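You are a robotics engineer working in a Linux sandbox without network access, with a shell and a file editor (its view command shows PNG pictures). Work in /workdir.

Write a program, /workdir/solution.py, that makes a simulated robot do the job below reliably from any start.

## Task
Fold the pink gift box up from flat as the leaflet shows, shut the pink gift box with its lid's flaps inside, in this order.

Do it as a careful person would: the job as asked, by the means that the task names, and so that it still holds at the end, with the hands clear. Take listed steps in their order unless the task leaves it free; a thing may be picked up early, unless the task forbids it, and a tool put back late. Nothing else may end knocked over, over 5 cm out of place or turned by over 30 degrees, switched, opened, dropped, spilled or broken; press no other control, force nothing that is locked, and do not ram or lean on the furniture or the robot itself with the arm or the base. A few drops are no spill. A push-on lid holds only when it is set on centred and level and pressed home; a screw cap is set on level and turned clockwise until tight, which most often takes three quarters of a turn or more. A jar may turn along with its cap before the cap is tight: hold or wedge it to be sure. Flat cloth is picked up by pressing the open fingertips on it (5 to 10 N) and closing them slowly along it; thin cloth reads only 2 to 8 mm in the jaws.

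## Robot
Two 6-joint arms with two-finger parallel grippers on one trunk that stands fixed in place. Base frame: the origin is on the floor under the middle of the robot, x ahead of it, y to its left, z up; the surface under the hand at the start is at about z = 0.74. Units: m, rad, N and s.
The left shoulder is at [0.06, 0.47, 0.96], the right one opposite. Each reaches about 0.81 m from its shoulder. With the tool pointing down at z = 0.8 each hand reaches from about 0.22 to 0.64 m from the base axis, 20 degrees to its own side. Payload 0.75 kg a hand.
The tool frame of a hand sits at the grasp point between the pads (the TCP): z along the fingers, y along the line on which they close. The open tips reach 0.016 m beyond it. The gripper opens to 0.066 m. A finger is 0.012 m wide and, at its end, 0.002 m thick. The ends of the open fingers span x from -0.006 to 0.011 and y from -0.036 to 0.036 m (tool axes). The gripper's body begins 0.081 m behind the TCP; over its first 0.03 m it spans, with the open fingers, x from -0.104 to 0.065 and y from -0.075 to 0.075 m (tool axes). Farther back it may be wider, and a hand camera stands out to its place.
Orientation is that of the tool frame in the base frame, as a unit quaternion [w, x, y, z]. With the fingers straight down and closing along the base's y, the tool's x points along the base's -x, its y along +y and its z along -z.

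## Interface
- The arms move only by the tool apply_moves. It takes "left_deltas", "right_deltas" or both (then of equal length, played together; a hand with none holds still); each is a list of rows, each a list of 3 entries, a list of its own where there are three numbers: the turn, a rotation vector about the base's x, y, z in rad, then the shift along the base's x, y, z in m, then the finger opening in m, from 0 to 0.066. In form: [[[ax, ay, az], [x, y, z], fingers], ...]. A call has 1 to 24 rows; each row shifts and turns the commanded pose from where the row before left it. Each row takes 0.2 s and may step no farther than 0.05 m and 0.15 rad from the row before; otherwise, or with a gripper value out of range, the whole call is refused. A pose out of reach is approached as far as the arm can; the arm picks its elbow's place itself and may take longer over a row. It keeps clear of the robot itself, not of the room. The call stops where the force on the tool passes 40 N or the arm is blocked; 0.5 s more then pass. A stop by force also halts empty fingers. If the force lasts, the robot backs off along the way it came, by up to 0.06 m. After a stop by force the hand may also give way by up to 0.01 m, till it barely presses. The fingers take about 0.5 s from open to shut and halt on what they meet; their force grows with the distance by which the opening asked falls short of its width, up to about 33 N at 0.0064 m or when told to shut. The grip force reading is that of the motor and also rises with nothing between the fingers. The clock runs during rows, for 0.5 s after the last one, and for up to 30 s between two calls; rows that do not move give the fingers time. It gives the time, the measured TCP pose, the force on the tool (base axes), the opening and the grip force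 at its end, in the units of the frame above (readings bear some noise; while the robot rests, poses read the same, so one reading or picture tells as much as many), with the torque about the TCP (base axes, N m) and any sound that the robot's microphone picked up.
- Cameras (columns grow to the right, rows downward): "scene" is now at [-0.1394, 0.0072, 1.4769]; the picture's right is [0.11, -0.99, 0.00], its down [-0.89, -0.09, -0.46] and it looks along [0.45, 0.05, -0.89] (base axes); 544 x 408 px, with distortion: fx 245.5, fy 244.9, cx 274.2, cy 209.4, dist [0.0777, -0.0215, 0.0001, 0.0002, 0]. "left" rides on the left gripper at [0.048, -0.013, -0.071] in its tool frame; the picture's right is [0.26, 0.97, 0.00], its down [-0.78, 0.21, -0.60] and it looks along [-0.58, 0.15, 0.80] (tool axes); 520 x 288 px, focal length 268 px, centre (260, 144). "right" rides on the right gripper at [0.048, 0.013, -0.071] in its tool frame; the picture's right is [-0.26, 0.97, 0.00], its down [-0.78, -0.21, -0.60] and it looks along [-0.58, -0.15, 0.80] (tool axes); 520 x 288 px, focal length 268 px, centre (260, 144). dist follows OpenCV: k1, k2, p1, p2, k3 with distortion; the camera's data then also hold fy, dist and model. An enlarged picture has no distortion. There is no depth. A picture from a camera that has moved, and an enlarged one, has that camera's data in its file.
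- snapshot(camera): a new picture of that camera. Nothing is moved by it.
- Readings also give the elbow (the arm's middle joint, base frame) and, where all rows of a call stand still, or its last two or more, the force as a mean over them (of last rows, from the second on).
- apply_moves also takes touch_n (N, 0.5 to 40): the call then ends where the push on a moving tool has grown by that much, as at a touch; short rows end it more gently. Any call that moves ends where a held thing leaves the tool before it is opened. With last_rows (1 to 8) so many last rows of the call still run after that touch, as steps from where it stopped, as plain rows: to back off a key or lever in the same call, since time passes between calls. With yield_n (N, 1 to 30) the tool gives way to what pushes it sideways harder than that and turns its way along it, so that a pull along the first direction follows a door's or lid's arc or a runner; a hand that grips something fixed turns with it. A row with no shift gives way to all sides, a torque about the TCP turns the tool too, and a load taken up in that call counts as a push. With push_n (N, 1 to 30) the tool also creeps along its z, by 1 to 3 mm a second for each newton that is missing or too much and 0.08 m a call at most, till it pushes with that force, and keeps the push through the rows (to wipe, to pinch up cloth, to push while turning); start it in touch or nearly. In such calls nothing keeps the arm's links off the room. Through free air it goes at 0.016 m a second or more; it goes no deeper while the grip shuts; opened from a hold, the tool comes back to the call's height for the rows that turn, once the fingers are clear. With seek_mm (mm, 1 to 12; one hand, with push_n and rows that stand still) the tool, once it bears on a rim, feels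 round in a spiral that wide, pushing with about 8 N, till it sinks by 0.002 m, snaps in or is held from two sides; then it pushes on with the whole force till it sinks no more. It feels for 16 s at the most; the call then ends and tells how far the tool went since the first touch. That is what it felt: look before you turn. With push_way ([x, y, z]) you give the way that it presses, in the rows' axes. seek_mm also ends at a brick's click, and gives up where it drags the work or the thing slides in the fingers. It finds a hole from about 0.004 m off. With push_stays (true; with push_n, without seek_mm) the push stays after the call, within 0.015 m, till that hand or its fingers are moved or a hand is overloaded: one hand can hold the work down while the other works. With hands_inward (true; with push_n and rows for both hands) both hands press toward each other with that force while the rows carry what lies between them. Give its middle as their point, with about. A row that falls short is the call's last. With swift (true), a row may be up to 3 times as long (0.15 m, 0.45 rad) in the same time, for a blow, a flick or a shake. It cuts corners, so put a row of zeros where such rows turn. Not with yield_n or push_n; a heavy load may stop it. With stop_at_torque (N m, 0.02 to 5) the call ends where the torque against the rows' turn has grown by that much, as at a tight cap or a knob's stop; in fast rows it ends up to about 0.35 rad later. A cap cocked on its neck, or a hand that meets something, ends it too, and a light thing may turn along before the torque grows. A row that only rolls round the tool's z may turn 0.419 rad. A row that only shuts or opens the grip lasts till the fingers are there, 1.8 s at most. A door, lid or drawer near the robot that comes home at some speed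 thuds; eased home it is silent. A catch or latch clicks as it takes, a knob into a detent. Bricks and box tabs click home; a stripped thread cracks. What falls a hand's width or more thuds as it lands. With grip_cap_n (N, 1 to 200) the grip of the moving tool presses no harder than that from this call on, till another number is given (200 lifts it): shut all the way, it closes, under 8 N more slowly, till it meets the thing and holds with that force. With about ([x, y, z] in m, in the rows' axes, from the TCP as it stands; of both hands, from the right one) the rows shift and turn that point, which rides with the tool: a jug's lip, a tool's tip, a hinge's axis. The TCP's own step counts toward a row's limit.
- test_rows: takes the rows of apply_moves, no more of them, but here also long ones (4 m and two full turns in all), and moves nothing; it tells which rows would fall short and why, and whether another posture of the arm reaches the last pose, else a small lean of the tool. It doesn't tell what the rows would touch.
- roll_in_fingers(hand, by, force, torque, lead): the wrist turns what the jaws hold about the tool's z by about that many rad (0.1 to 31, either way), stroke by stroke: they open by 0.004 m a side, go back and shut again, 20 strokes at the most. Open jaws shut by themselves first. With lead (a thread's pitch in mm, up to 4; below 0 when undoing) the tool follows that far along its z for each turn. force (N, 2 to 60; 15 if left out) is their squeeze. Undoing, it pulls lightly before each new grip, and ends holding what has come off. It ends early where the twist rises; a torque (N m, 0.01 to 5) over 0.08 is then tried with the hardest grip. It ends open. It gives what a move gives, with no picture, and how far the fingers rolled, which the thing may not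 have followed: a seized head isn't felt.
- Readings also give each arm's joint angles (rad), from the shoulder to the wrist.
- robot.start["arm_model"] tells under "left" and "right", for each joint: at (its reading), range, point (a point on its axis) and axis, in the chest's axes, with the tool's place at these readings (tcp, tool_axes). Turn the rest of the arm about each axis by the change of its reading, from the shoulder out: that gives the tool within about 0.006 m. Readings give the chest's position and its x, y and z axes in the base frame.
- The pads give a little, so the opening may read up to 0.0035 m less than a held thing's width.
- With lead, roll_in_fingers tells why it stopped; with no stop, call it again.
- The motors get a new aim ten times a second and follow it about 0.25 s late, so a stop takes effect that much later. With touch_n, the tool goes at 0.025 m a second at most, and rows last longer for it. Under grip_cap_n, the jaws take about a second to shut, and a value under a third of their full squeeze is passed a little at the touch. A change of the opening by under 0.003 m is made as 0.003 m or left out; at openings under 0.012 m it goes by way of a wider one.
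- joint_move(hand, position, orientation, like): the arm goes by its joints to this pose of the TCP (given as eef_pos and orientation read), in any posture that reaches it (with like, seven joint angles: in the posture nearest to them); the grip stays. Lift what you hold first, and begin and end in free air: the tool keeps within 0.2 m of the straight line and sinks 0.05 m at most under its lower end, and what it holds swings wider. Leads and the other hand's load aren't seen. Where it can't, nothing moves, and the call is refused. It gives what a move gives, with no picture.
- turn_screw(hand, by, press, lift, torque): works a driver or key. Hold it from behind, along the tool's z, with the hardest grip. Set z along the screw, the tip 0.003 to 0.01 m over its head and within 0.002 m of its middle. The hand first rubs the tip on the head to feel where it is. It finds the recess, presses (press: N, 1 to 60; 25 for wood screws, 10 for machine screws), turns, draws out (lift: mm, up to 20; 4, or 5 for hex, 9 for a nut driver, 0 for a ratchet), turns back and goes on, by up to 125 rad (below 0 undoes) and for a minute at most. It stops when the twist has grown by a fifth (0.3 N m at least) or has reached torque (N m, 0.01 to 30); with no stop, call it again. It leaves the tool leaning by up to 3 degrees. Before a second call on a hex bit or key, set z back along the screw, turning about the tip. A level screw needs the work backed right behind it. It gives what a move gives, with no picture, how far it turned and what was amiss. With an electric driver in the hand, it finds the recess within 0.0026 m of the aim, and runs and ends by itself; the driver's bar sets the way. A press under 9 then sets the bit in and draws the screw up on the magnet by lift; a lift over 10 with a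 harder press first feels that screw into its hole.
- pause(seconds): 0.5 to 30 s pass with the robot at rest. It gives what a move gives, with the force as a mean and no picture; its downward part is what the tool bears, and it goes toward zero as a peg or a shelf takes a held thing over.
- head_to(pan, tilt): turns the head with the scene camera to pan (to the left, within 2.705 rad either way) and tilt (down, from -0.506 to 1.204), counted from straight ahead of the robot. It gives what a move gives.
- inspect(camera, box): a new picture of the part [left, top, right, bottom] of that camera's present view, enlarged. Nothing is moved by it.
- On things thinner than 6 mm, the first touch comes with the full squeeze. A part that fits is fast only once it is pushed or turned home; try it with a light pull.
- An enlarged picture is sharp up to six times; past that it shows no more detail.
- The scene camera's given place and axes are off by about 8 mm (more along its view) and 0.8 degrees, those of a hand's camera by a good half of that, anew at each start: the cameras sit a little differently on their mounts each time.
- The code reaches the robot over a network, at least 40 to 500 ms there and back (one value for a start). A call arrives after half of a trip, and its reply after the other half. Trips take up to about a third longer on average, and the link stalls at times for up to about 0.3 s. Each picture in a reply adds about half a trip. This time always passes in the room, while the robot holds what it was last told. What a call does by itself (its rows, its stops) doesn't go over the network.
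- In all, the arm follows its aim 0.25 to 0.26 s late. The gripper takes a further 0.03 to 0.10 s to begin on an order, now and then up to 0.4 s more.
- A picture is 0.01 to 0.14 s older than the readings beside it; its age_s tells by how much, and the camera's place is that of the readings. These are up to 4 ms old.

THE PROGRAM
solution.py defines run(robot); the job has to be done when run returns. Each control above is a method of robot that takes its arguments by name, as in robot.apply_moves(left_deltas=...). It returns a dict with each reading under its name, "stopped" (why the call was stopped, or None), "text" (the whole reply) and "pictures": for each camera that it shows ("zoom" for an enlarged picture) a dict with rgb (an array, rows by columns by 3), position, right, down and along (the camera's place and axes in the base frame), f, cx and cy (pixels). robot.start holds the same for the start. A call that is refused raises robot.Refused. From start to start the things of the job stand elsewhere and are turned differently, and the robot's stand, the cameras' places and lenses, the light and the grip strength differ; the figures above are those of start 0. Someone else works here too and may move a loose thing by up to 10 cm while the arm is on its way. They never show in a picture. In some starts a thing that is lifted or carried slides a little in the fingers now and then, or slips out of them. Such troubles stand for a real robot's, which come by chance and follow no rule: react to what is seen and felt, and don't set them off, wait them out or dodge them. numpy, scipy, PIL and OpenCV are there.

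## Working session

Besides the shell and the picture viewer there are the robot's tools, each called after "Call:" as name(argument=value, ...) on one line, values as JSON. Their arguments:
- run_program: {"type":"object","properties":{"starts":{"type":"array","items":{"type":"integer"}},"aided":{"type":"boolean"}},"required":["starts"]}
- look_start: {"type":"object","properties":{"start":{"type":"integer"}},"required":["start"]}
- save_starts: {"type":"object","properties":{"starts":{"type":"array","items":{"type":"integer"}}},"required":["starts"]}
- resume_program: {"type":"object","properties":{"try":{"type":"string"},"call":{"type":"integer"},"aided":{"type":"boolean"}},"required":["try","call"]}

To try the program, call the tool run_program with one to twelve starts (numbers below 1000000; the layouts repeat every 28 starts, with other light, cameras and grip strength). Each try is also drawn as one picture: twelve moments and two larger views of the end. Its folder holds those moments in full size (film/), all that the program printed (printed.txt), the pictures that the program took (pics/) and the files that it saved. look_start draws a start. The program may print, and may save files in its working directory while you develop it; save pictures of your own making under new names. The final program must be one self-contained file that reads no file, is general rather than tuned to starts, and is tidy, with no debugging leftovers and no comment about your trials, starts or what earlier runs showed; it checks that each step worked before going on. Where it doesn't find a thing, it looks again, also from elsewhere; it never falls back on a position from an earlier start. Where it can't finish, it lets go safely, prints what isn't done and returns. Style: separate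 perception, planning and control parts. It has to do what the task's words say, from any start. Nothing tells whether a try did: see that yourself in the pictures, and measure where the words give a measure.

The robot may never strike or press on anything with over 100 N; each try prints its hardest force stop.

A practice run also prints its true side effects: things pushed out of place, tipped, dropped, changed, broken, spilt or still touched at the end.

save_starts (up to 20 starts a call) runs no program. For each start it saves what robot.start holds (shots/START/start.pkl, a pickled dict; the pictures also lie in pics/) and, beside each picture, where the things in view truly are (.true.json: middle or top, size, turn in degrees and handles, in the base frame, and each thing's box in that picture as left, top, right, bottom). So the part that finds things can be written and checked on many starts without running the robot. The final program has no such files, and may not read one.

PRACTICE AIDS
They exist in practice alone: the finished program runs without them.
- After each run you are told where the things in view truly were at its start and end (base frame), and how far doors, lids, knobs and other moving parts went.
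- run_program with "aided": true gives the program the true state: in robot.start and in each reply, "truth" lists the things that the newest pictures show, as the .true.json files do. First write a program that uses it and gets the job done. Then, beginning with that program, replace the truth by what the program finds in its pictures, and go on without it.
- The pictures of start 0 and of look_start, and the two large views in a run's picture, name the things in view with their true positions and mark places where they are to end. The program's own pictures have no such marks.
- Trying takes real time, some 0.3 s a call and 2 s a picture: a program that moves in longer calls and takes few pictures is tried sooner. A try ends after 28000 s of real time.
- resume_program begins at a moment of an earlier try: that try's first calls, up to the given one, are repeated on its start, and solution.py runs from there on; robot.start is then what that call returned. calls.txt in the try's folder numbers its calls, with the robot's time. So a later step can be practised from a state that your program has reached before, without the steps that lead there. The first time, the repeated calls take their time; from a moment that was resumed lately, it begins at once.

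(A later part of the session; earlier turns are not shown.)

```bash
cd /workdir; cat src/b_vision.py
```

```text
# ======================================================================== perception

Picture = namedtuple('Picture', 'rgb focal centre camera')
Outline = namedtuple('Outline', 'marks pixels inward weight')
Sighting = namedtuple('Sighting', 'place folds matched share')

MARKS = np.vstack([panel.marks for panel in PANELS])
MARK_WAYS = np.vstack([panel.ways for panel in PANELS])
MARK_PANEL = np.concatenate([[k] * len(panel.marks) for k, panel in enumerate(PANELS)])


def disc(radius):
    return cv2.getStructuringElement(cv2.MORPH_ELLIPSE, (2 * radius + 1, 2 * radius + 1))


def sample(image, pixels, order=1):
    return map_coordinates(image, [pixels[..., 1], pixels[..., 0]], order=order, mode='nearest')


def largest_patch(mask):
    """The pixels of the largest connected patch of a mask."""
    count, labels, stats, _ = cv2.connectedComponentsWithStats(mask.astype(np.uint8))
    if count < 2:
        raise Mishap('a picture does not show what it should')
    return np.argwhere(labels == 1 + stats[1:, cv2.CC_STAT_AREA].argmax())[:, ::-1]


def project(picture, points, camera=None):
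    seen = (camera or picture.camera).inverse()(points)
    return picture.centre + picture.focal * seen[..., :2] / np.maximum(seen[..., 2:], 1)


class View:
    """A picture, sorted into pink card, the table's red rim and the robot's dark body."""

    def __init__(self, picture):
        rgb, self.focal, self.centre, self.camera = picture
        rgb = cv2.GaussianBlur(rgb.astype(np.float32), (0, 0), 0.7)
        self.grey = rgb.mean(2)
        red, blue = ((rgb[..., k] - rgb[..., 1]) / (self.grey + 10) for k in (0, 2))
        self.rim = (red > 0.5) & (blue < 0.02)
        off_rim = cv2.dilate(self.rim.astype(np.uint8), disc(2)) == 0
        sure = (red > 0.17) & off_rim & (self.grey > 60)
        level = np.percentile(red[sure], 30) if sure.sum() > 300 else 0.27
        self.card = np.clip((red - level) / 0.26 + 1.04, 0, 1) * off_rim
        dark = (self.grey < 0.5 * np.percentile(self.grey, 85)) & (self.card < 0.7) & (red > level - 0.42)
        body = cv2.morphologyEx((dark & off_rim).astype(np.uint8), cv2.MORPH_OPEN, disc(4))
        hidden = cv2.dilate(cv2.morphologyEx(body, cv2.MORPH_CLOSE, disc(5)), disc(4))
        hidden[[0, 1, -2, -1]] = hidden[:, [0, 1, -2, -1]] = 1
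        self.hidden = hidden.astype(np.float32)

    def rays(self, pixels):
        flat = (pixels - self.centre) / self.focal
        return np.c_[flat, np.ones(len(flat))] @ self.camera.axes.T

    def on_level(self, pixels, z):
        rays = self.rays(pixels)
        return self.camera.origin + rays * ((z - self.camera.origin[2]) / rays[:, 2:])


class Shape:
    """The modelled box with given crease angles, in its own axes."""

    def __init__(self, folds):
        self.frames = unfold(folds)
        axes = np.array([self.frames[panel.name].axes for panel in PANELS])[MARK_PANEL]
        origins = np.array([self.frames[panel.name].origin for panel in PANELS])[MARK_PANEL]
        self.points = np.einsum('nij,nj->ni', axes, MARKS) + origins
        self.ways = np.einsum('nij,nj->ni', axes, MARK_WAYS)

    def cast(self, eye, rays):
        """For each ray: whether it first meets a pink face (cut edges are grey), and how far off."""
        depth, pink = np.full(len(rays), np.inf), np.zeros(len(rays), bool)
        for panel in PANELS:
            frame = self.frames[panel.name]
            planes = panel.planes @ frame.axes.T
            rate = planes @ rays.T + 1e-12
            reach = (panel.offsets - planes @ (eye - frame.origin))[:, None] / rate
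            entries = np.where(rate < 0, reach, -np.inf)
            entry = entries.max(0)
            hit = (entry < np.where(rate > 0, reach, np.inf).min(0)) & (entry > 0) & (entry < depth)
            depth[hit], pink[hit] = entry[hit], panel.pink[entries[:, hit].argmax(0)]
        return pink, depth

    def outline(self, view, place, with_hidden=False):
        """The borders of pink that the view should show of the box at this place."""
        points = place(self.points)
        pixels, depth = project(view, points), view.camera.inverse()(points)[:, 2]
        marks = np.flatnonzero((depth > 30) & (with_hidden | (sample(view.hidden, pixels) < 0.5)))
        pixels = pixels[marks]
        along = project(view, place(self.points + self.ways)[marks]) - pixels
        scale = np.linalg.norm(along, axis=1) + 1e-9
        across = along[:, ::-1] * [-1, 1] / scale[:, None]
        rays = view.rays(np.vstack([pixels + 1.2 * across, pixels - 1.2 * across])) @ place.axes
        pink, far = (v.reshape(2, -1) for v in self.cast(place.inverse()(view.camera.origin), rays))
        keep = (pink[0] != pink[1]) & (far.min(0) > depth[marks] - 6)
        inward = across * np.where(pink[0], 1, -1)[:, None]
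        return Outline(marks[keep], pixels[keep], inward[keep], np.minimum(scale * 5 / 6, 1.5)[keep])


def border_offsets(view, edge, reach):
    """How far inward of each modelled border the nearest seen one lies (inf where none does)."""
    steps = np.arange(-reach - 2, reach + 3)
    probes = edge.pixels[:, None] + steps[:, None] * edge.inward[:, None]
    card = sample(view.card, probes)
    before, after = card[:, :-1], card[:, 1:]
    crossing = (before < 0.6) & (after >= 0.6) & (sample(view.hidden, probes)[:, 1:] < 0.5)
    where = np.where(crossing, steps[:-1] + (0.6 - before) / np.maximum(after - before, 1e-6), np.inf)
    nearest = where[np.arange(len(where)), np.abs(where).argmin(1)]
    return np.where(np.abs(nearest) <= reach, nearest, np.inf)


def seen_borders(view, place, shape, reach):
    """The modelled borders that have a seen one within reach, moved onto it."""
    edge = shape.outline(view, place)
    offsets = border_offsets(view, edge, reach)
    found = np.isfinite(offsets)
    marks, pixels, inward, weight = (column[found] for column in edge)
    return Outline(marks, pixels + inward * offsets[found, None], inward, weight)


def agreement(views, places, folds):
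    """Borders that the pictures bear out, less those that they lack."""
    shape, total = Shape(folds), 0.0
    for view, place in zip(views, places):
        edge = shape.outline(view, place)
        total += edge.weight @ (np.exp(-(border_offsets(view, edge, 6) / 3.5) ** 2) - 0.4)
    return total


def sighting(views, places, folds):
    """The state of the box, with how much of its outline the views bear out."""
    shape, matched, expected = Shape(folds), 0.0, 1.0
    for view, place in zip(views, places):
        edge = shape.outline(view, place)
        matched += edge.weight[np.isfinite(border_offsets(view, edge, 2))].sum()
        expected += edge.weight.sum()
    return Sighting(places[0], folds, matched, matched / expected)


def settle(views, borders, model, x, reach):
    """One robust least-squares step of a model toward seen borders.

    The model maps x, whose entries count in expected errors, to the box's place as each view has
    it and to the crease angles.
    """
    def misses(at):
        places, folds = model(at)
        points = Shape(folds).points
        return np.concatenate([((project(view, place(points[seen.marks])) - seen.pixels) * seen.inward).sum(1)
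                               for view, place, seen in zip(views, places, borders)])

    unit, miss = np.eye(len(x)), misses(x)
    slope = np.array([(misses(x + 1e-3 * way) - miss) * 1e3 for way in unit]).T
    step, soft = np.zeros(len(x)), float(reach)
    for _ in range(6):
        weight = np.concatenate([seen.weight for seen in borders]) / (1 + ((miss + slope @ step) / soft) ** 2) ** 2 / 6
        step = -np.linalg.solve(slope.T * weight @ slope + unit, slope.T @ (weight * miss) + x)
        soft = max(soft / 1.6, reach / 4, 1.2)
    return x + step


def align(views, model, x, reaches):
    """Fit a model (see settle) to the views, pairing borders over ever shorter reaches."""
    for reach in reaches:
        places, folds = model(x)
        shape = Shape(folds)
        x = settle(views, [seen_borders(view, place, shape, reach) for view, place in zip(views, places)],
                   model, x, reach)
    return x


def nudge(x, shift, swing):
    return Frame(x[:3] * shift, from_vector(x[3:6] * swing))


def refine(views, place, folds, doubt, reaches=(8, 5, 3, 3)):
    """Fit the box's place on the table and its creases, each as far as it is in doubt.

    The first view's camera is trusted; the others may be turned a little.
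    """
    def model(x):
        moved = place @ Frame.level((x[0] * 8, x[1] * 8, 0), x[2] * 3)
        bent = {name: folds[name] + doubt[name] * dx for name, dx in zip(doubt, x[3:])}
        turns = x[3 + len(doubt):].reshape(-1, 3)
        return [moved] + [view.camera @ Frame(ZERO, from_vector(0.4 * dx)) @ view.camera.inverse() @ moved
                          for view, dx in zip(views[1:], turns)], {**folds, **bent}

    return model(align(views, model, np.zeros(len(doubt) + 3 * len(views)), reaches))


def search(view, place, folds, span, swing, grain):
    """The place on a grid round the given one where the box's outline fits the view best."""
    shape, pixel = Shape(folds), length(view.camera.origin - place.origin) / view.focal
    edge = shape.outline(view, place, with_hidden=True)
    points, probe = shape.points[edge.marks[::2]], edge.inward[::2] * 0.6 * grain / pixel
    card = cv2.GaussianBlur(view.card, (0, 0), 0.5 * grain / pixel)
    steps = np.arange(-span, span + 1, grain)
    shifts = np.array([(x, y, 0) for x in steps for y in steps])
    best = []
    for yaw in np.arange(-swing, swing + 0.1, grain / 3):
        turned = place @ Frame.about(EY * 60, UP, yaw)
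        pixels = project(view, turned(points) + shifts[:, None])
        contrast = sample(card, pixels + probe, 0) - sample(card, pixels - probe, 0)
        scores = (contrast * (1 - sample(view.hidden, pixels, 0))).sum(1)
        best.append((scores.max(), Frame(turned.origin + shifts[scores.argmax()], turned.axes)))
    return max(best, key=lambda option: option[0])[1]


def locate(view, place, folds, anywhere=False):
    """Find a box of known shape in one view, close to a place or anywhere round it."""
    if anywhere:
        place = search(view, place, folds, 144, 48, 12)
    return sighting([view], *refine([view], search(view, place, folds, 21, 6, 3), folds, {}))


def fit_blank(view, place, reaches):
    """The flat blank's place as a view has it whose camera is not yet calibrated."""
    pivot = Frame(view.camera(UP * 120))

    def model(x):
        return [pivot @ nudge(x, 10, 3) @ pivot.inverse() @ place], FLAT

    return sighting([view], *model(align([view], model, np.zeros(6), reaches)))


def find_blank(view):
    """The flat blank, whichever way round it lies."""
    patch = largest_patch(cv2.morphologyEx((view.card > 0.6).astype(np.uint8), cv2.MORPH_CLOSE, disc(1)))
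    middle = view.on_level(patch, TABLE_Z).mean(0)
    places = [search(view, Frame.level(middle, yaw) @ Frame(-EY * 55), FLAT, 72, 48, 9) for yaw in (0, 90, 180, 270)]
    places = [place if place.axes[0, 0] > 0 else place @ Frame(ZERO, np.diag([-1, 1, 1])) for place in places]
    return max((fit_blank(view, place, (12, 8, 5, 3, 3))._replace(place=place) for place in places),
               key=lambda seen: seen.matched)


def read_creases(views, place, folds, doubtful):
    """Fit place and creases to several views; the doubtful creases are sought over their whole range."""
    doubt = {name: 2.5 for name in folds if name != 'base' and 'tab' not in name}
    places, _ = refine(views, place, folds, {})
    for name in 2 * list(doubtful):
        folds = max([folds] + [{**folds, name: angle} for angle in np.arange(-4.0, 125, 4)],
                    key=lambda option: agreement(views, places, option))
    return sighting(views, *refine(views, places[0], folds, {**doubt, **dict.fromkeys(doubtful, 5)}))


def table_edge(view, z):
    """How far ahead of the robot the table begins, from the upper border of its red rim."""
    rim = cv2.morphologyEx(view.rim.astype(np.uint8), cv2.MORPH_OPEN, np.ones((3, 9), np.uint8))
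    columns = np.flatnonzero(rim.any(0))
    if len(columns) < 40:
        raise Mishap("the table's edge is not in sight")
    return float(np.median(view.on_level(np.c_[columns, rim.argmax(0)[columns] - 0.5], z)[:, 0]))


def fingertip_corners(views, hand):
    """The four corners of the open fingertips, in the pictures of that hand's own camera."""
    grey = np.percentile([view.grey for view in views], 85, axis=0)
    zoom, width = 3, grey.shape[1]
    grey = cv2.resize(grey, None, fx=zoom, fy=zoom, interpolation=cv2.INTER_CUBIC)[:, ::SIDE[hand]]
    corners = []
    for (left, right, top, bottom), ways in (((110, 225, 20, 135), ((1, -1), (1, 0.3))),
                                             ((300, 410, 65, 175), ((0, -1), (-1, -0.1)))):
        part = grey[zoom * top:zoom * bottom, zoom * left:zoom * right]
        dark = part < 0.55 * np.percentile(part, 10) + 0.45 * np.percentile(part, 65)
        finger = largest_patch(cv2.morphologyEx(dark.astype(np.uint8), cv2.MORPH_OPEN, disc(2)))
        corners += [(finger[np.argsort(finger @ way)[-5:]].mean(0) - 1) / zoom + (left, top) for way in ways]
    return np.array(corners) if hand == LEFT else np.array(corners) * [-1, 1] + [width - 1, 0]


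def camera_shift(hand, views, tool):
    """How far a hand's camera truly sits from its stated place, in its own axes.

    tool: the tool frame when the first of the views was taken.
    """
    seen = fingertip_corners(views, hand)
    corners = tool([(x, side * SIDE[hand] * y, TIP[2]) for side in (-1, 1)
                    for x, y in ((TIP[0] + TIP_HALF_WIDTH, OPEN / 2 + 0.4), (TIP[0] - TIP_HALF_WIDTH, OPEN / 2))])

    def misses(shift):
        return np.r_[(project(views[0], corners, views[0].camera @ Frame(shift)) - seen).ravel(), shift / 6]

    return Frame(least_squares(misses, ZERO, loss='soft_l1').x)


Calibration = namedtuple('Calibration', 'place offsets mounts head share')
JOINT_DOUBT = np.array([0.7, 0.5, 0.5, 2.5, 2.5, 2.5])


def calibrate(scene, shots, place):
    """Fit the joints' offsets and the cameras' mounts to views of the flat blank.

    shots: for each hand, a list of its camera's view and the joint angles read with it.
    """
    shape, views, borders, shifts = Shape(FLAT), [scene], [], {}
    for hand in HANDS:
        shifts[hand] = camera_shift(hand, [view for view, _ in shots[hand]], tool_frame(hand, shots[hand][0][1]))
        views += [view for view, _ in shots[hand]]
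    for view in views:
        own = fit_blank(view, place, (45, 35, 25, 18, 12, 8, 5, 3, 3))
        seen = seen_borders(view, own.place, shape, 2)
        borders.append(seen._replace(weight=seen.weight * own.share ** 3))

    def state(x):
        return Calibration(place @ Frame.level(x[:3] * (20, 20, 1), x[3] * 2),
                           dict(zip(HANDS, x[4:16].reshape(2, 6) * JOINT_DOUBT)),
                           {hand: shifts[hand] @ nudge(dx, 0.5, 0.5) for hand, dx in zip(HANDS, x[16:28].reshape(2, 6))},
                           nudge(x[28:], 10, 1), None)

    def model(x):
        true = state(x)
        cameras = [scene.camera @ true.head] + [
            hand_camera(hand, view.camera, joints, true.offsets[hand], true.mounts[hand])
            for hand in HANDS for view, joints in shots[hand]]
        return [view.camera @ camera.inverse() @ true.place for view, camera in zip(views, cameras)], FLAT

    x = np.zeros(34)
    for reach in (60, 20, 8, 4):
        x = settle(views, borders, model, x, reach)
    x = align(views, model, x, (8, 4))
    return state(x)._replace(share=sighting(views, *model(x)).share)


def hand_camera(hand, stated, joints, offsets, mount):
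    """Where a hand's camera truly is, given where the joints' readings put it."""
    return tool_frame(hand, joints + offsets) @ tool_frame(hand, joints).inverse() @ stated @ mount


class Eyes:
    """Takes pictures and gives them the cameras' true places, as far as these are known."""

    def __init__(self, robot):
        self.robot, self.head, self.mounts = robot, Frame(), dict.fromkeys(HANDS, Frame())
        self.whole = None

    @staticmethod
    def unpack(picture):
        axes = Rotation.from_matrix(np.c_[picture['right'], picture['down'], picture['along']]).as_matrix()
        return Picture(picture['rgb'], picture['f'], np.array([picture['cx'], picture['cy']]) - 0.5,
                       Frame(np.array(picture['position']) * 1000, axes))

    def turn_head(self, pan):
        self.robot.head_to(pan=np.radians(pan), tilt=np.radians(52))
        self.robot.pause(seconds=0.5)
        self.whole = self.unpack(self.robot.snapshot(camera='scene')['pictures']['scene'])

    def scene(self, middle, half_width):
        """An enlarged view of the head's camera round a point."""
        size = np.array(self.whole.rgb.shape[1::-1])
        half = np.array([1, 0.75]) * self.whole.focal * half_width / self.whole.camera.inverse()(middle)[2]
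        centre = np.clip(project(self.whole, middle), half, size - half)
        box = [int(round(v)) for v in (*(centre - half), *(centre + half))]
        picture = self.unpack(self.robot.inspect(camera='scene', box=box)['pictures']['zoom'])
        return View(picture._replace(camera=picture.camera @ self.head))

    def box(self, place, folds, margin=55):
        """A view of the head's camera that takes in the whole box."""
        points = place(Shape(folds).points)
        low, high = points.min(0), points.max(0)
        return self.scene((low + high) / 2, max(high[1] - low[1], 250) / 2 + margin)

    def hand(self, arm):
        picture = self.unpack(self.robot.snapshot(camera=arm.hand)['pictures'][arm.hand])
        return View(picture._replace(
            camera=hand_camera(arm.hand, picture.camera, arm.motors, arm.offsets, self.mounts[arm.hand])))
```

```bash
cd /workdir; cat dev/wrap.py dev/mk dev/o dev/w.py; ls; ls dev; ls runs 2>/dev/null | tail
```

```text
# ---------------- dev wrapper
import pickle, base64, time, traceback, zlib
np.set_printoptions(precision=1,suppress=True,linewidth=200)
AB=lambda n:''.join(w[0] for w in n.split()).upper() if ' ' in n else n
class Stop(BaseException): pass
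class Spy:
    def __init__(s,robot,n): s.robot,s.n,s.log,s.start,s.Refused,s.t,s.job=robot,n,[],robot.start,robot.Refused,0,None; s.truth={}; s.fresh={}; s.out=open('out.txt','w'); s.task=''
    def say(s,*a): print(s.n,*a,file=s.out,flush=True)
    def __getattr__(s,name):
        def call(**k):
            r=getattr(s.robot,name)(**k); s.n+=1; s.t=r.get('t',s.t); e=dict(n=s.n,name=name,task=s.task,r={a:b for a,b in r.items() if a not in('pictures','text')})
            if name in('snapshot','inspect'):
                s.fresh={x['name'][13:].strip():x for x in r.get('truth') or [] if x['name'].startswith('pink gift box')}; s.truth.update(s.fresh)
                p=dict(next(iter(r['pictures'].values()))); p['rgb']=cv2.imencode('.jpg',p['rgb'][...,::-1],[cv2.IMWRITE_JPEG_QUALITY,96,cv2.IMWRITE_JPEG_SAMPLING_FACTOR,cv2.IMWRITE_JPEG_SAMPLING_FACTOR_444])[1]; e['pic']=p; e['cam']=k['camera']; e['true']=s.state()
                if s.job: e['belief']=(s.job.place.origin,s.job.place.axes,dict(s.job.folds),list(s.job.doubtful))
            else:
                e['r'].pop('truth',None)
                for l in r['text'].split('\n'):
                    if any(w in l for w in ('reach','sound','heard','click','stopp','short','block','thud')) and 'left the tool' not in l: s.say('!!',l.replace('out of reach, approached as far as the arm can','').replace('(the readings are from after the stop); the commanded pose is now the measured one','')[:130])
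            s.log.append(e); return r
        return call
    def state(s):
        t=s.truth
        if '' not in t or 'left side' not in t or 'right side' not in t: return None
        piv=lambda n:np.array(t[n]['pivot'][:2])*1000; sw=piv('left side')[0]>piv('right side')[0]; f={}
        for n,x in t.items():
            if 'now' in x: f[n.replace('left','far' if sw else 'near').replace('right','near' if sw else 'far').replace('lid ','')]=x['now']
        d=(piv('right side')-piv('left side'))*(-1 if sw else 1)
        return (*(np.array(t['']['centre'][:2])*1000),heading(d),t[''].get('tilt',0)),f
def plain(o):
    if isinstance(o,Frame): return ('F',o.origin.tolist(),o.axes.tolist())
    if isinstance(o,np.ndarray): return ('A',o.tolist())
    if isinstance(o,dict): return {k:plain(v) for k,v in o.items()}
    return o.item() if isinstance(o,np.generic) else o
def fancy(o):
    if isinstance(o,tuple) and o and o[0]=='F': return Frame(o[1],o[2])
    if isinstance(o,tuple) and o and o[0]=='A': return np.array(o[1])
    if isinstance(o,dict): return {k:fancy(v) for k,v in o.items()}
    return o
class DevJob(Job):
    depth=0
    def dump(s):
        w=s.eyes.whole
        return plain(dict(job={k:v for k,v in s.__dict__.items() if k not in('eyes','motion','arms','spy','watch')},arms={h:dict(a.__dict__) for h,a in s.motion.arms.items()},head=s.eyes.head,mounts=s.eyes.mounts,whole=w and dict(size=w.rgb.shape,focal=w.focal,centre=w.centre,camera=w.camera),bias=getattr(s.spy,'bias',None) if 'bias' in s.spy.__dict__ else None))
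    def load(s,d):
        d=fancy(d); s.__dict__.update(d['job']); s.eyes.head,s.eyes.mounts=d['head'],d['mounts']; w=d['whole']; s.eyes.whole=Picture(np.zeros(w['size'],np.uint8),w['focal'],w['centre'],w['camera']); s.spy.bias=d['bias']
        for h,a in s.motion.arms.items(): a.__dict__.update(d['arms'][h]); s.arms[SIDE[h]*s.place.handedness]=a
    def next_step(s):
        step=super().next_step(); spy=s.spy
        if spy.log: spy.log[-1]['check']=s.dump()
        pickle.dump(spy.log,open('log.pkl','wb'))
        if step and UNTIL and UNTIL in step[0]: raise Stop
        spy.task=step[0] if step else 'end'; spy.say('==',spy.task,'t=%.0f'%spy.t); return step
    def compare(s,tag,folds=True):
        st=s.spy.state()
        if st is None: return s.spy.say(tag,'%.0f %.0f %.1f'%(*s.place.origin[:2],s.place.yaw),{AB(k):round(v) for k,v in s.folds.items() if abs(v)>4} if folds else '')
        (x,y,yaw,tilt),f=st; true=Frame.level((x,y,740),yaw); mine=Frame.level((*s.place.origin[:2],740),s.place.yaw)
        if s.spy.__dict__.get('bias') is None: s.spy.bias=true@mine.inverse()
        e=true.inverse()@s.spy.bias@mine; bad=max(abs(e.origin[0]),abs(e.origin[1]),abs(e.yaw)*2.5)>2.5; last=s.spy.__dict__.setdefault('last',dict(FLAT))
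        if folds or bad: s.spy.say(tag,'%.0f %.0f %.1f'%(x,y,yaw),'tilt %s'%tilt if tilt else '','ERR %.0f %.0f %.1f'%(*e.origin[:2],e.yaw) if bad else '',*[f'{AB(n)}={v:.0f}'+(f'(saw {s.folds[n]:.0f})' if abs(v-s.folds[n])>4 else '') for n,v in f.items() if folds and (abs(v-last[n])>2.5 or abs(v-s.folds[n])>4)])
        if folds: last.update(f)
    def read_creases(s,hands):
        s.depth=1
        try: super().read_creases(hands)
        finally: s.depth=0; s.compare(' seen')
    def track(s):
        v=super().track()
        if not s.depth: s.compare(' track',False)
        return v
    def calibrate(s):
        super().calibrate(); s.spy.say('cal',*[a.offsets for a in s.motion.arms.values()],'edge %.0f'%s.edge,'%.0f %.0f'%tuple(s.place.origin[:2]))
    def retreat(s):
        import sys; s.spy.say('MISHAP',sys.exc_info()[1]); s.peek(); super().retreat()
    def retreat0(s): Job.retreat(s)
    def peek(s,*a):
        s.eyes.box(s.place,s.folds); st=s.spy.state(); last=s.spy.__dict__.get('last',FLAT)
        s.spy.say('  .',*a,*(['%.0f %.0f %.0f'%st[0][:3]]+[f'{AB(n)}={v:.0f}' for n,v in st[1].items() if abs(v-last[n])>2.5] if st else []),*[f"{'L' if h>0 else 'F'}{s.pose(h).tip.round()}e{(s.pose(h).tip-s.aim(h).tip).round()}w{s.arms[h].width:.0f}".replace('.','').replace('  ',' ') for h in s.arms if s.aim(h).tip[2]<125])
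    def together(s,paths,**k):
        super().together(paths,**k)
        if any(w in s.spy.task for w in WATCH) and not k.get('free'):
            import sys; f=sys._getframe(1)
            while f.f_code.co_name in('go','together'): f=f.f_back
            if f.f_code.co_name not in('come','steer','hold_down','let_go','retreat'): s.peek(f.f_code.co_name[:6])
def run(robot):
    spy=Spy(robot,STATE[0] if STATE else 0)
    if STATE: spy.start=STATE[2]
    job=DevJob(spy); job.spy=spy; spy.job=job
    if STATE: job.load(STATE[1])
    try: job.work()
    except Stop: pass
    except Exception: spy.say(traceback.format_exc())
    finally: spy.say('end t=%.0f'%spy.t); pickle.dump(spy.log,open('log.pkl','wb'))
    try:
        job.retreat0(); job.motion.swing({a:Pose(np.array([330,SIDE[h]*330,1000.]),lean(SIDE[h]*150,10),OPEN) for h,a in job.motion.arms.items()}); robot.head_to(pan=2.6,tilt=0)
    except Exception as e: print(e)
#!/usr/bin/env python3
"""mk [final] [until=..] [watch=a,b] [from=RUN:START:CALL]"""
import sys,glob,pickle
a=dict(x.split('=') if '=' in x else (x,1) for x in sys.argv[1:]); s=''.join(open(f).read() for f in sorted(glob.glob('/workdir/src/*.py')))
if 'final' not in a:
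    st=None
    if 'from' in a:
        r,i,n=map(int,a['from'].split(':')); L=pickle.load(open(f'/workdir/runs/{r:03d}_start{i}/log.pkl','rb'))
        st=(n,[e for e in L if e['n']==n][0]['check'],[e['r'] for e in L if e['n']<=n and 'left_eef_pos' in e['r']][-1])
    s+=f"\nSTATE={st!r}\nUNTIL={a.get('until')!r}\nWATCH={[w for w in a.get('watch','').split(',') if w]!r}\n"+open('/workdir/dev/wrap.py').read()
compile(s,'solution.py','exec'); open('/workdir/solution.py','w').write(s)
#!/bin/bash
# last run's out.txt for all starts (or: o RUN [START])
cd /workdir; r=${1:-$(ls runs | tail -1 | cut -d_ -f1)}; r=$(printf %03d $((10#$r)))
for d in runs/${r}_start${2:-*}; do echo "#### $d"; cat $d/out.txt | cut -c1-${W:-230}; done
import pickle,glob,json,sys,time
for f in sorted(glob.glob('/workdir/src/*.py')): exec(compile(open(f).read(),f,'exec'))
np.set_printoptions(precision=1,suppress=True,linewidth=200)
NAMES={'left side':'near side','right side':'far side','left front ear':'near front ear','right front ear':'far front ear','left back ear':'near back ear','right back ear':'far back ear','left lid wing':'near wing','right lid wing':'far wing','lid flap':'flap'}
def pic(p): return Picture(p['rgb'],p['f'],np.array([p['cx'],p['cy']])-0.5,Frame(np.array(p['position'])*1000,Rotation.from_matrix(np.c_[p['right'],p['down'],p['along']]).as_matrix()))
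def true_state(T,folds=None):
    t={x['name'].replace('pink gift box','').strip():x for x in T if x['name'].startswith('pink gift box')}; f=dict(folds or FLAT)
    for n,x in t.items():
        if 'now' in x: f[NAMES.get(n,n)]=x['now']
    if '' not in t: return None,f
    c=np.array(t['']['centre'])*1000; a=[]
    for n,off in (('left side',np.pi),('right side',0),('back wall',np.pi/2),('front wall',-np.pi/2)):
        if n in t: d=np.array(t[n]['pivot'])*1000-c; a.append(np.exp(1j*(np.arctan2(d[1],d[0])-off)))
    return Frame.level((c[0],c[1],740),np.degrees(np.angle(sum(a))) if a else t['']['yaw']),f
def draw(p,v,place,folds,k=2):
    im=cv2.resize(np.ascontiguousarray(p.rgb),None,fx=k,fy=k,interpolation=cv2.INTER_CUBIC); m=cv2.resize(v.hidden,None,fx=k,fy=k)>0.5; im[m]=im[m]//2+np.array([0,0,60],np.uint8)
    e=Shape(folds).outline(v,place); o=border_offsets(v,e,3)
    for px,d in zip(e.pixels,o): cv2.circle(im,tuple(int(round(x)) for x in ((px+0.5)*k-0.5)*16),int(0.9*k*16),(0,255,0) if abs(d)<1 else (255,255,0) if abs(d)<2 else (255,0,0),-1,cv2.LINE_AA,4)
    return im
def sheet(ims,cols,W=1500,fn='/tmp/m.png'):
    w=W//cols; ims=[cv2.resize(i,(w,int(w*i.shape[0]/i.shape[1])),interpolation=cv2.INTER_AREA) for i in ims]; rows=[]
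    for k in range(0,len(ims),cols):
        r=ims[k:k+cols]; h=max(i.shape[0] for i in r); r=np.hstack([np.pad(i,((0,h-i.shape[0]),(0,0),(0,0))) for i in r]); rows.append(np.pad(r,((0,0),(0,w*cols-r.shape[1]),(0,0))))
    cv2.imwrite(fn,np.vstack(rows)[...,::-1])
def start(i):
    s=pickle.load(open(f'/workdir/shots/{i}/start.pkl','rb')); j=json.load(open(glob.glob(f'/workdir/shots/{i}/pics/*scene*.true.json')[0]))
    return s,true_state(j if isinstance(j,list) else j['things'])[0]
def log(run,st='*'): return pickle.load(open(glob.glob(f'/workdir/runs/{run:03d}_start{st}/log.pkl')[0],'rb'))
def rtool(r,h): q=r[h+'_orientation']; return Frame(np.array(r[h+'_eef_pos'])*1000,Rotation.from_quat(list(q[1:])+list(q[:1])).as_matrix())
def rjoints(r,h): return joints_for(h,rtool(r,h),np.degrees(r[h+'_joint angles'])[[0,1,3,4,5,6]]*([-1,1,1,-1,1,-1] if h==LEFT else 1))
def fmt(p): return '(%.1f %.1f %.1f %.1f)'%(*p.origin,p.yaw)
dev
pics
runs
shots
solution.py
src
start0
a_geometry_old.py
akin.py
b
b_vision_old.py
build.py
cal.pkl
dry.py
e1.py
e10.py
e11.py
e12.py
e13.py
e14.py
e15.py
e16.py
e17.py
e18.py
e19.py
e2.py
e20.py
e21.py
e22.py
e23.py
e24.py
e25.py
e26.py
e27.py
e28.py
e29.py
e3.py
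e30.py
e4.py
e5.py
e6.py
e7.py
e8.py
e9.py
geo0.py
kin.py
lib0.py
lib1.py
lib2.py
mk
mock.py
o
plot.py
prim.py
prim_ok.py
rect.py
sheet.py
t1.py
t2.py
t3.py
t4.py
t5.py
t6.py
t7.py
t8.py
t9.py
v1.py
v2.py
v3.py
v4.py
v5.py
v6.py
v7.py
v8.py
v9.py
vt.py
w.py
w1.py
w2.py
w3.py
wrap.py
055_start0
056_start0
057_start0
057_start1
057_start5
058_start0
058_start2
058_start5
059_start1
059_start3
```

```bash
cd /workdir; dev/o 59 | cut -c1-250
```

```text
#### runs/059_start1
0 == finding the box t=0
45 cal [ 0.9 -0.1  0.3 -1.1  2.2 -1. ] [ 0.6 -0.3  0.6 -0.7 -0.8 -2.8] edge 316 486 -20
50  seen 488 -23 11.0  
50 == raising the sides t=90
112  seen 433 1 -0.3   FW=11(saw 3) NS=72 FS=24
112 == raising the far side t=169
118 !! left hand : row 6 (row 6: the arm would meet the robot's body; short by 0.003 m and 0.0 rad)
122 !! left hand : row 3 (row 3: the arm would meet the robot's body; short by 0.006 m and 0.017 rad)
150  seen 390 61 -0.9   FW=11(saw 5) FS=72
150 == turning in the far back ear t=225
171  seen 390 60 -1.9   FW=11(saw 7) FBE=82
171 == turning in the near back ear t=258
194  seen 388 59 -1.6   NBE=83
194 == turning in the far front ear t=298
202 !! left hand : row 3 (row 3: the arm would meet the robot's body; short by 0.018 m and 0.035 rad)
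205  track 386 -58 -2.8 tilt 3 ERR 3 -2 1.3
231  seen 386 -57 -1.9   NS=69 FFE=82
231 == turning in the near front ear t=349
255  seen 384 -57 -2.5   NFE=84 NS=73
255 == rolling the front wall in t=389
259 !! left hand : row 4 (row 4: the arm would meet the robot's body; short by 0.005 m and 0.0 rad)
261   . shut_o 382 -57 -3 L[-102  44  27]e[-5 6 8]w2
263   . roll_f 387 -53 -1 NS=89 L[-90 45 28]e[1 7 9]w2
269   . roll_f 404 -49 3 L[-74 43 88]e[6 5 4]w2 F[ -14 -186  16]e[1 0 1]w0
271   . roll_f 405 -48 3 L[-73 44 89]e[7 6 4]w2 F[ -14 -151  16]e[ 1 -2 0]w0
273   . roll_f 400 -41 5 IW=6 WT=7 FW=13 BW=7 NS=91 L[-85 50 31]e[ 6 12 11]w2 F[ -15 -143  44]e[ 0 -0 2]w0
275   . roll_f 400 -39 5 NFE=88 IW=4 WT=6 FW=73 BW=3 NS=89 L[-85 50 29]e[ 6 12 10]w2 F[-12 -80 75]e[ 3 -3 0]w0
277   . roll_f 400 -35 6 NFE=106 IW=12 WT=57 FW=91 NS=89 FFE=112 FS=76 L[-85 51 28]e[ 6 13 8]w2 F[ -7 -67 43]e[8 1 8]w56
279   . roll_f 400 -35 6 NFE=89 IW=6 WT=93 FW=87 NS=89 FFE=116 FS=92 L[-85 51 28]e[ 7 13 8]w2 F[ -6 -57 46]e[ 9 15 22]w16
281   . roll_f 400 -35 6 NFE=95 WT=85 FW=91 NS=89 FFE=110 FS=87 L[-85 51 27]e[ 7 13 8]w2 F[ -5 -59 47]e[10 13 24]w0
293  seen 399 -2 2.2   NFE=84(saw 90) IW=1(saw 120) WT=50(saw 76) FW=52(saw 90) NS=73(saw 90) FFE=82(saw 90) FS=72(saw 89)
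293 == pressing the tabs home t=433
300   . press_ 391 32 0 WT=42 FW=6 F[-12 -69 18]e[-12 -13 -26]w0
302   . press_ 392 35 -1 WT=38 FW=1 F[-18 -73  8]e[-18 -17 -37]w0
304   . press_ 392 35 -1 WT=38 FW=0 F[-18 -73  8]e[-18 -17 -37]w0
309  seen 392 33 -1.9   NFE=84(saw 90) IW=-1(saw 90) WT=39(saw 100) FW=15(saw 91) NS=73(saw 88) FFE=82(saw 90) FS=72(saw 89)
309 == pressing the tabs home t=452
316   . press_ 392 33 -2 F[-12 -68 15]e[-12 -13 -30]w0
318   . press_ 391 33 -2 F[-15 -72  8]e[-15 -17 -37]w0
320   . press_ 391 33 -2 F[-15 -73  8]e[-15 -17 -37]w0
325  seen 390 31 -1.9   NFE=84(saw 90) IW=-1(saw 91) WT=39(saw 101) FW=15(saw 90) NS=73(saw 88) FFE=82(saw 90) FS=72(saw 89)
325 == pressing the tabs home t=471
332   . press_ 390 31 -2 F[-12 -71 14]e[-12 -16 -31]w0
334   . press_ 390 29 -2 FW=12 F[-16 -74  8]e[-16 -19 -37]w0
336   . press_ 390 29 -2 FW=12 F[-16 -74  8]e[-16 -19 -37]w0
341  seen 390 28 -1.9   NFE=84(saw 90) IW=-1(saw 91) WT=39(saw 101) FW=15(saw 90) NS=73(saw 88) FFE=82(saw 90) FS=72(saw 88)
341 == pressing the tabs home t=489
341 end t=489
#### runs/059_start3
0 == finding the box t=0
45 cal [ 0.9 -0.5  0.6 -1.7 -0.8  2.2] [ 0.3 -0.2  0.1 -0.3 -1.5 -1.2] edge 323 471 -47
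50  seen 467 -48 0.6  
50 == raising the sides t=106
95  seen 431 1 -0.6   NS=73 FS=20
95 == raising the far side t=185
129  seen 388 51 -2.8   FS=73
129 == turning in the far back ear t=249
150  seen 388 49 -2.8   FBE=83
150 == turning in the near back ear t=287
173  seen 387 50 -2.8   NBE=84
173 == turning in the far front ear t=334
206  seen 391 -48 0.3   FFE=83
206 == turning in the near front ear t=393
230  seen 388 -47 -0.3   NFE=84
230 == rolling the front wall in t=440
236   . shut_o 384 -47 -1 L[-101  37  17]e[-4 -1 -2]w2
238   . roll_f 388 -48 -1 NS=89 L[-93 37 19]e[-2 -1 -1]w2
244   . roll_f 398 -46 0 L[-78 39 81]e[ 2 1 -3]w2 F[ -16 -185  15]e[-1 2 -0]w0
246   . roll_f 400 -44 1 L[-77 40 82]e[ 3 2 -2]w2 F[ -15 -150  15]e[-0 -0 -0]w0
248   . roll_f 396 -41 3 IW=7 WT=8 FW=14 NS=91 BW=6 L[-87 42 22]e[5 4 2]w2 F[ -16 -144  43]e[-1 -2 1]w0
250   . roll_f 396 -42 2 IW=4 NFE=89 WT=5 FW=80 FFE=86 NS=90 BW=4 L[-86 41 20]e[5 3 1]w2 F[-12 -78 75]e[ 3 -1 0]w0
252   . roll_f 397 -35 4 IW=13 NFE=107 WT=56 FW=91 FFE=110 NS=90 FS=77 L[-86 42 18]e[ 6 4 -2]w2 F[ -7 -67 45]e[ 8 2 10]w55
254   . roll_f 397 -35 4 IW=11 NFE=90 WT=88 FW=90 FFE=114 NS=90 FS=92 L[-86 42 18]e[ 6 4 -2]w2 F[ -6 -56 44]e[ 9 16 21]w22
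256   . roll_f 397 -35 4 IW=11 NFE=90 WT=88 FW=90 FFE=112 NS=90 FS=92 L[-86 42 18]e[ 6 4 -2]w2 F[ -6 -57 44]e[ 9 16 21]w21
258   . roll_f 397 -35 4 NFE=90 WT=72 FW=91 FFE=102 NS=90 FS=84 L[-86 42 18]e[ 6 4 -2]w2 F[ -6 -64 48]e[ 9 9 24]w0
260   . roll_f 397 -35 4 NFE=107 WT=73 FW=91 FFE=104 NS=90 FS=84 L[-86 42 18]e[ 6 4 -2]w2 F[ -5 -63 48]e[10 9 24]w0
262   . roll_f 397 -35 4 NFE=98 WT=72 FW=91 FFE=103 NS=90 FS=84 L[-86 42 18]e[ 6 4 -2]w2 F[ -6 -64 48]e[ 9 9 24]w0
264   . roll_f 397 -35 4 NFE=110 WT=73 FW=92 FFE=104 NS=90 FS=84 L[-85 42 18]e[ 6 4 -2]w2 F[ -5 -63 48]e[10 9 24]w0
265 !! left hand : row 1 (row 1: the arm can't take that pose from this posture; short by 0.0 m and 0.052 rad)
276  seen 395 6 1.6   IW=1(saw 120) NFE=85(saw 90) WT=52(saw 104) FW=53(saw 92) FFE=83(saw 90) NS=74(saw 89) FS=73(saw 89)
276 == pressing the tabs home t=512
283   . press_ 388 41 -2 WT=43 FW=2 F[-14 -69 15]e[-14 -13 -30]w0
285   . press_ 388 43 -2 WT=38 FW=0 F[-17 -72  8]e[-17 -17 -37]w0
287   . press_ 388 43 -2 WT=38 FW=0 F[-17 -72  8]e[-17 -17 -37]w0
292  seen 387 40 -2.5   IW=-1(saw 87) NFE=85(saw 90) WT=40(saw 99) FW=14(saw 94) FFE=83(saw 90) NS=74(saw 89) FS=73(saw 86)
292 == pressing the tabs home t=538
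299   . press_ 387 40 -3 F[-13 -71 14]e[-13 -15 -31]w0
301   . press_ 387 39 -3 F[-15 -74  8]e[-15 -18 -37]w0
303   . press_ 387 39 -3 F[-15 -74  8]e[-15 -18 -37]w0
309  seen 387 39 -2.5   IW=-1(saw 93) NFE=85(saw 90) WT=40(saw 105) FW=14(saw 92) FFE=83(saw 90) NS=74(saw 88) FS=73(saw 79)
309 == pressing the tabs home t=562
316   . press_ 387 39 -3 F[-10 -72 15]e[-10 -16 -30]w0
318   . press_ 387 39 -3 FW=11 F[-13 -74  9]e[-13 -19 -36]w0
320   . press_ 387 37 -3 FW=11 F[-15 -74  8]e[-15 -19 -37]w0
325  seen 387 36 -2.5   IW=-1(saw 90) NFE=85(saw 89) WT=40(saw 95) FW=14(saw 124) FFE=83(saw 90) NS=74(saw 87)
325 == pressing the tabs home t=585
325 end t=585
```

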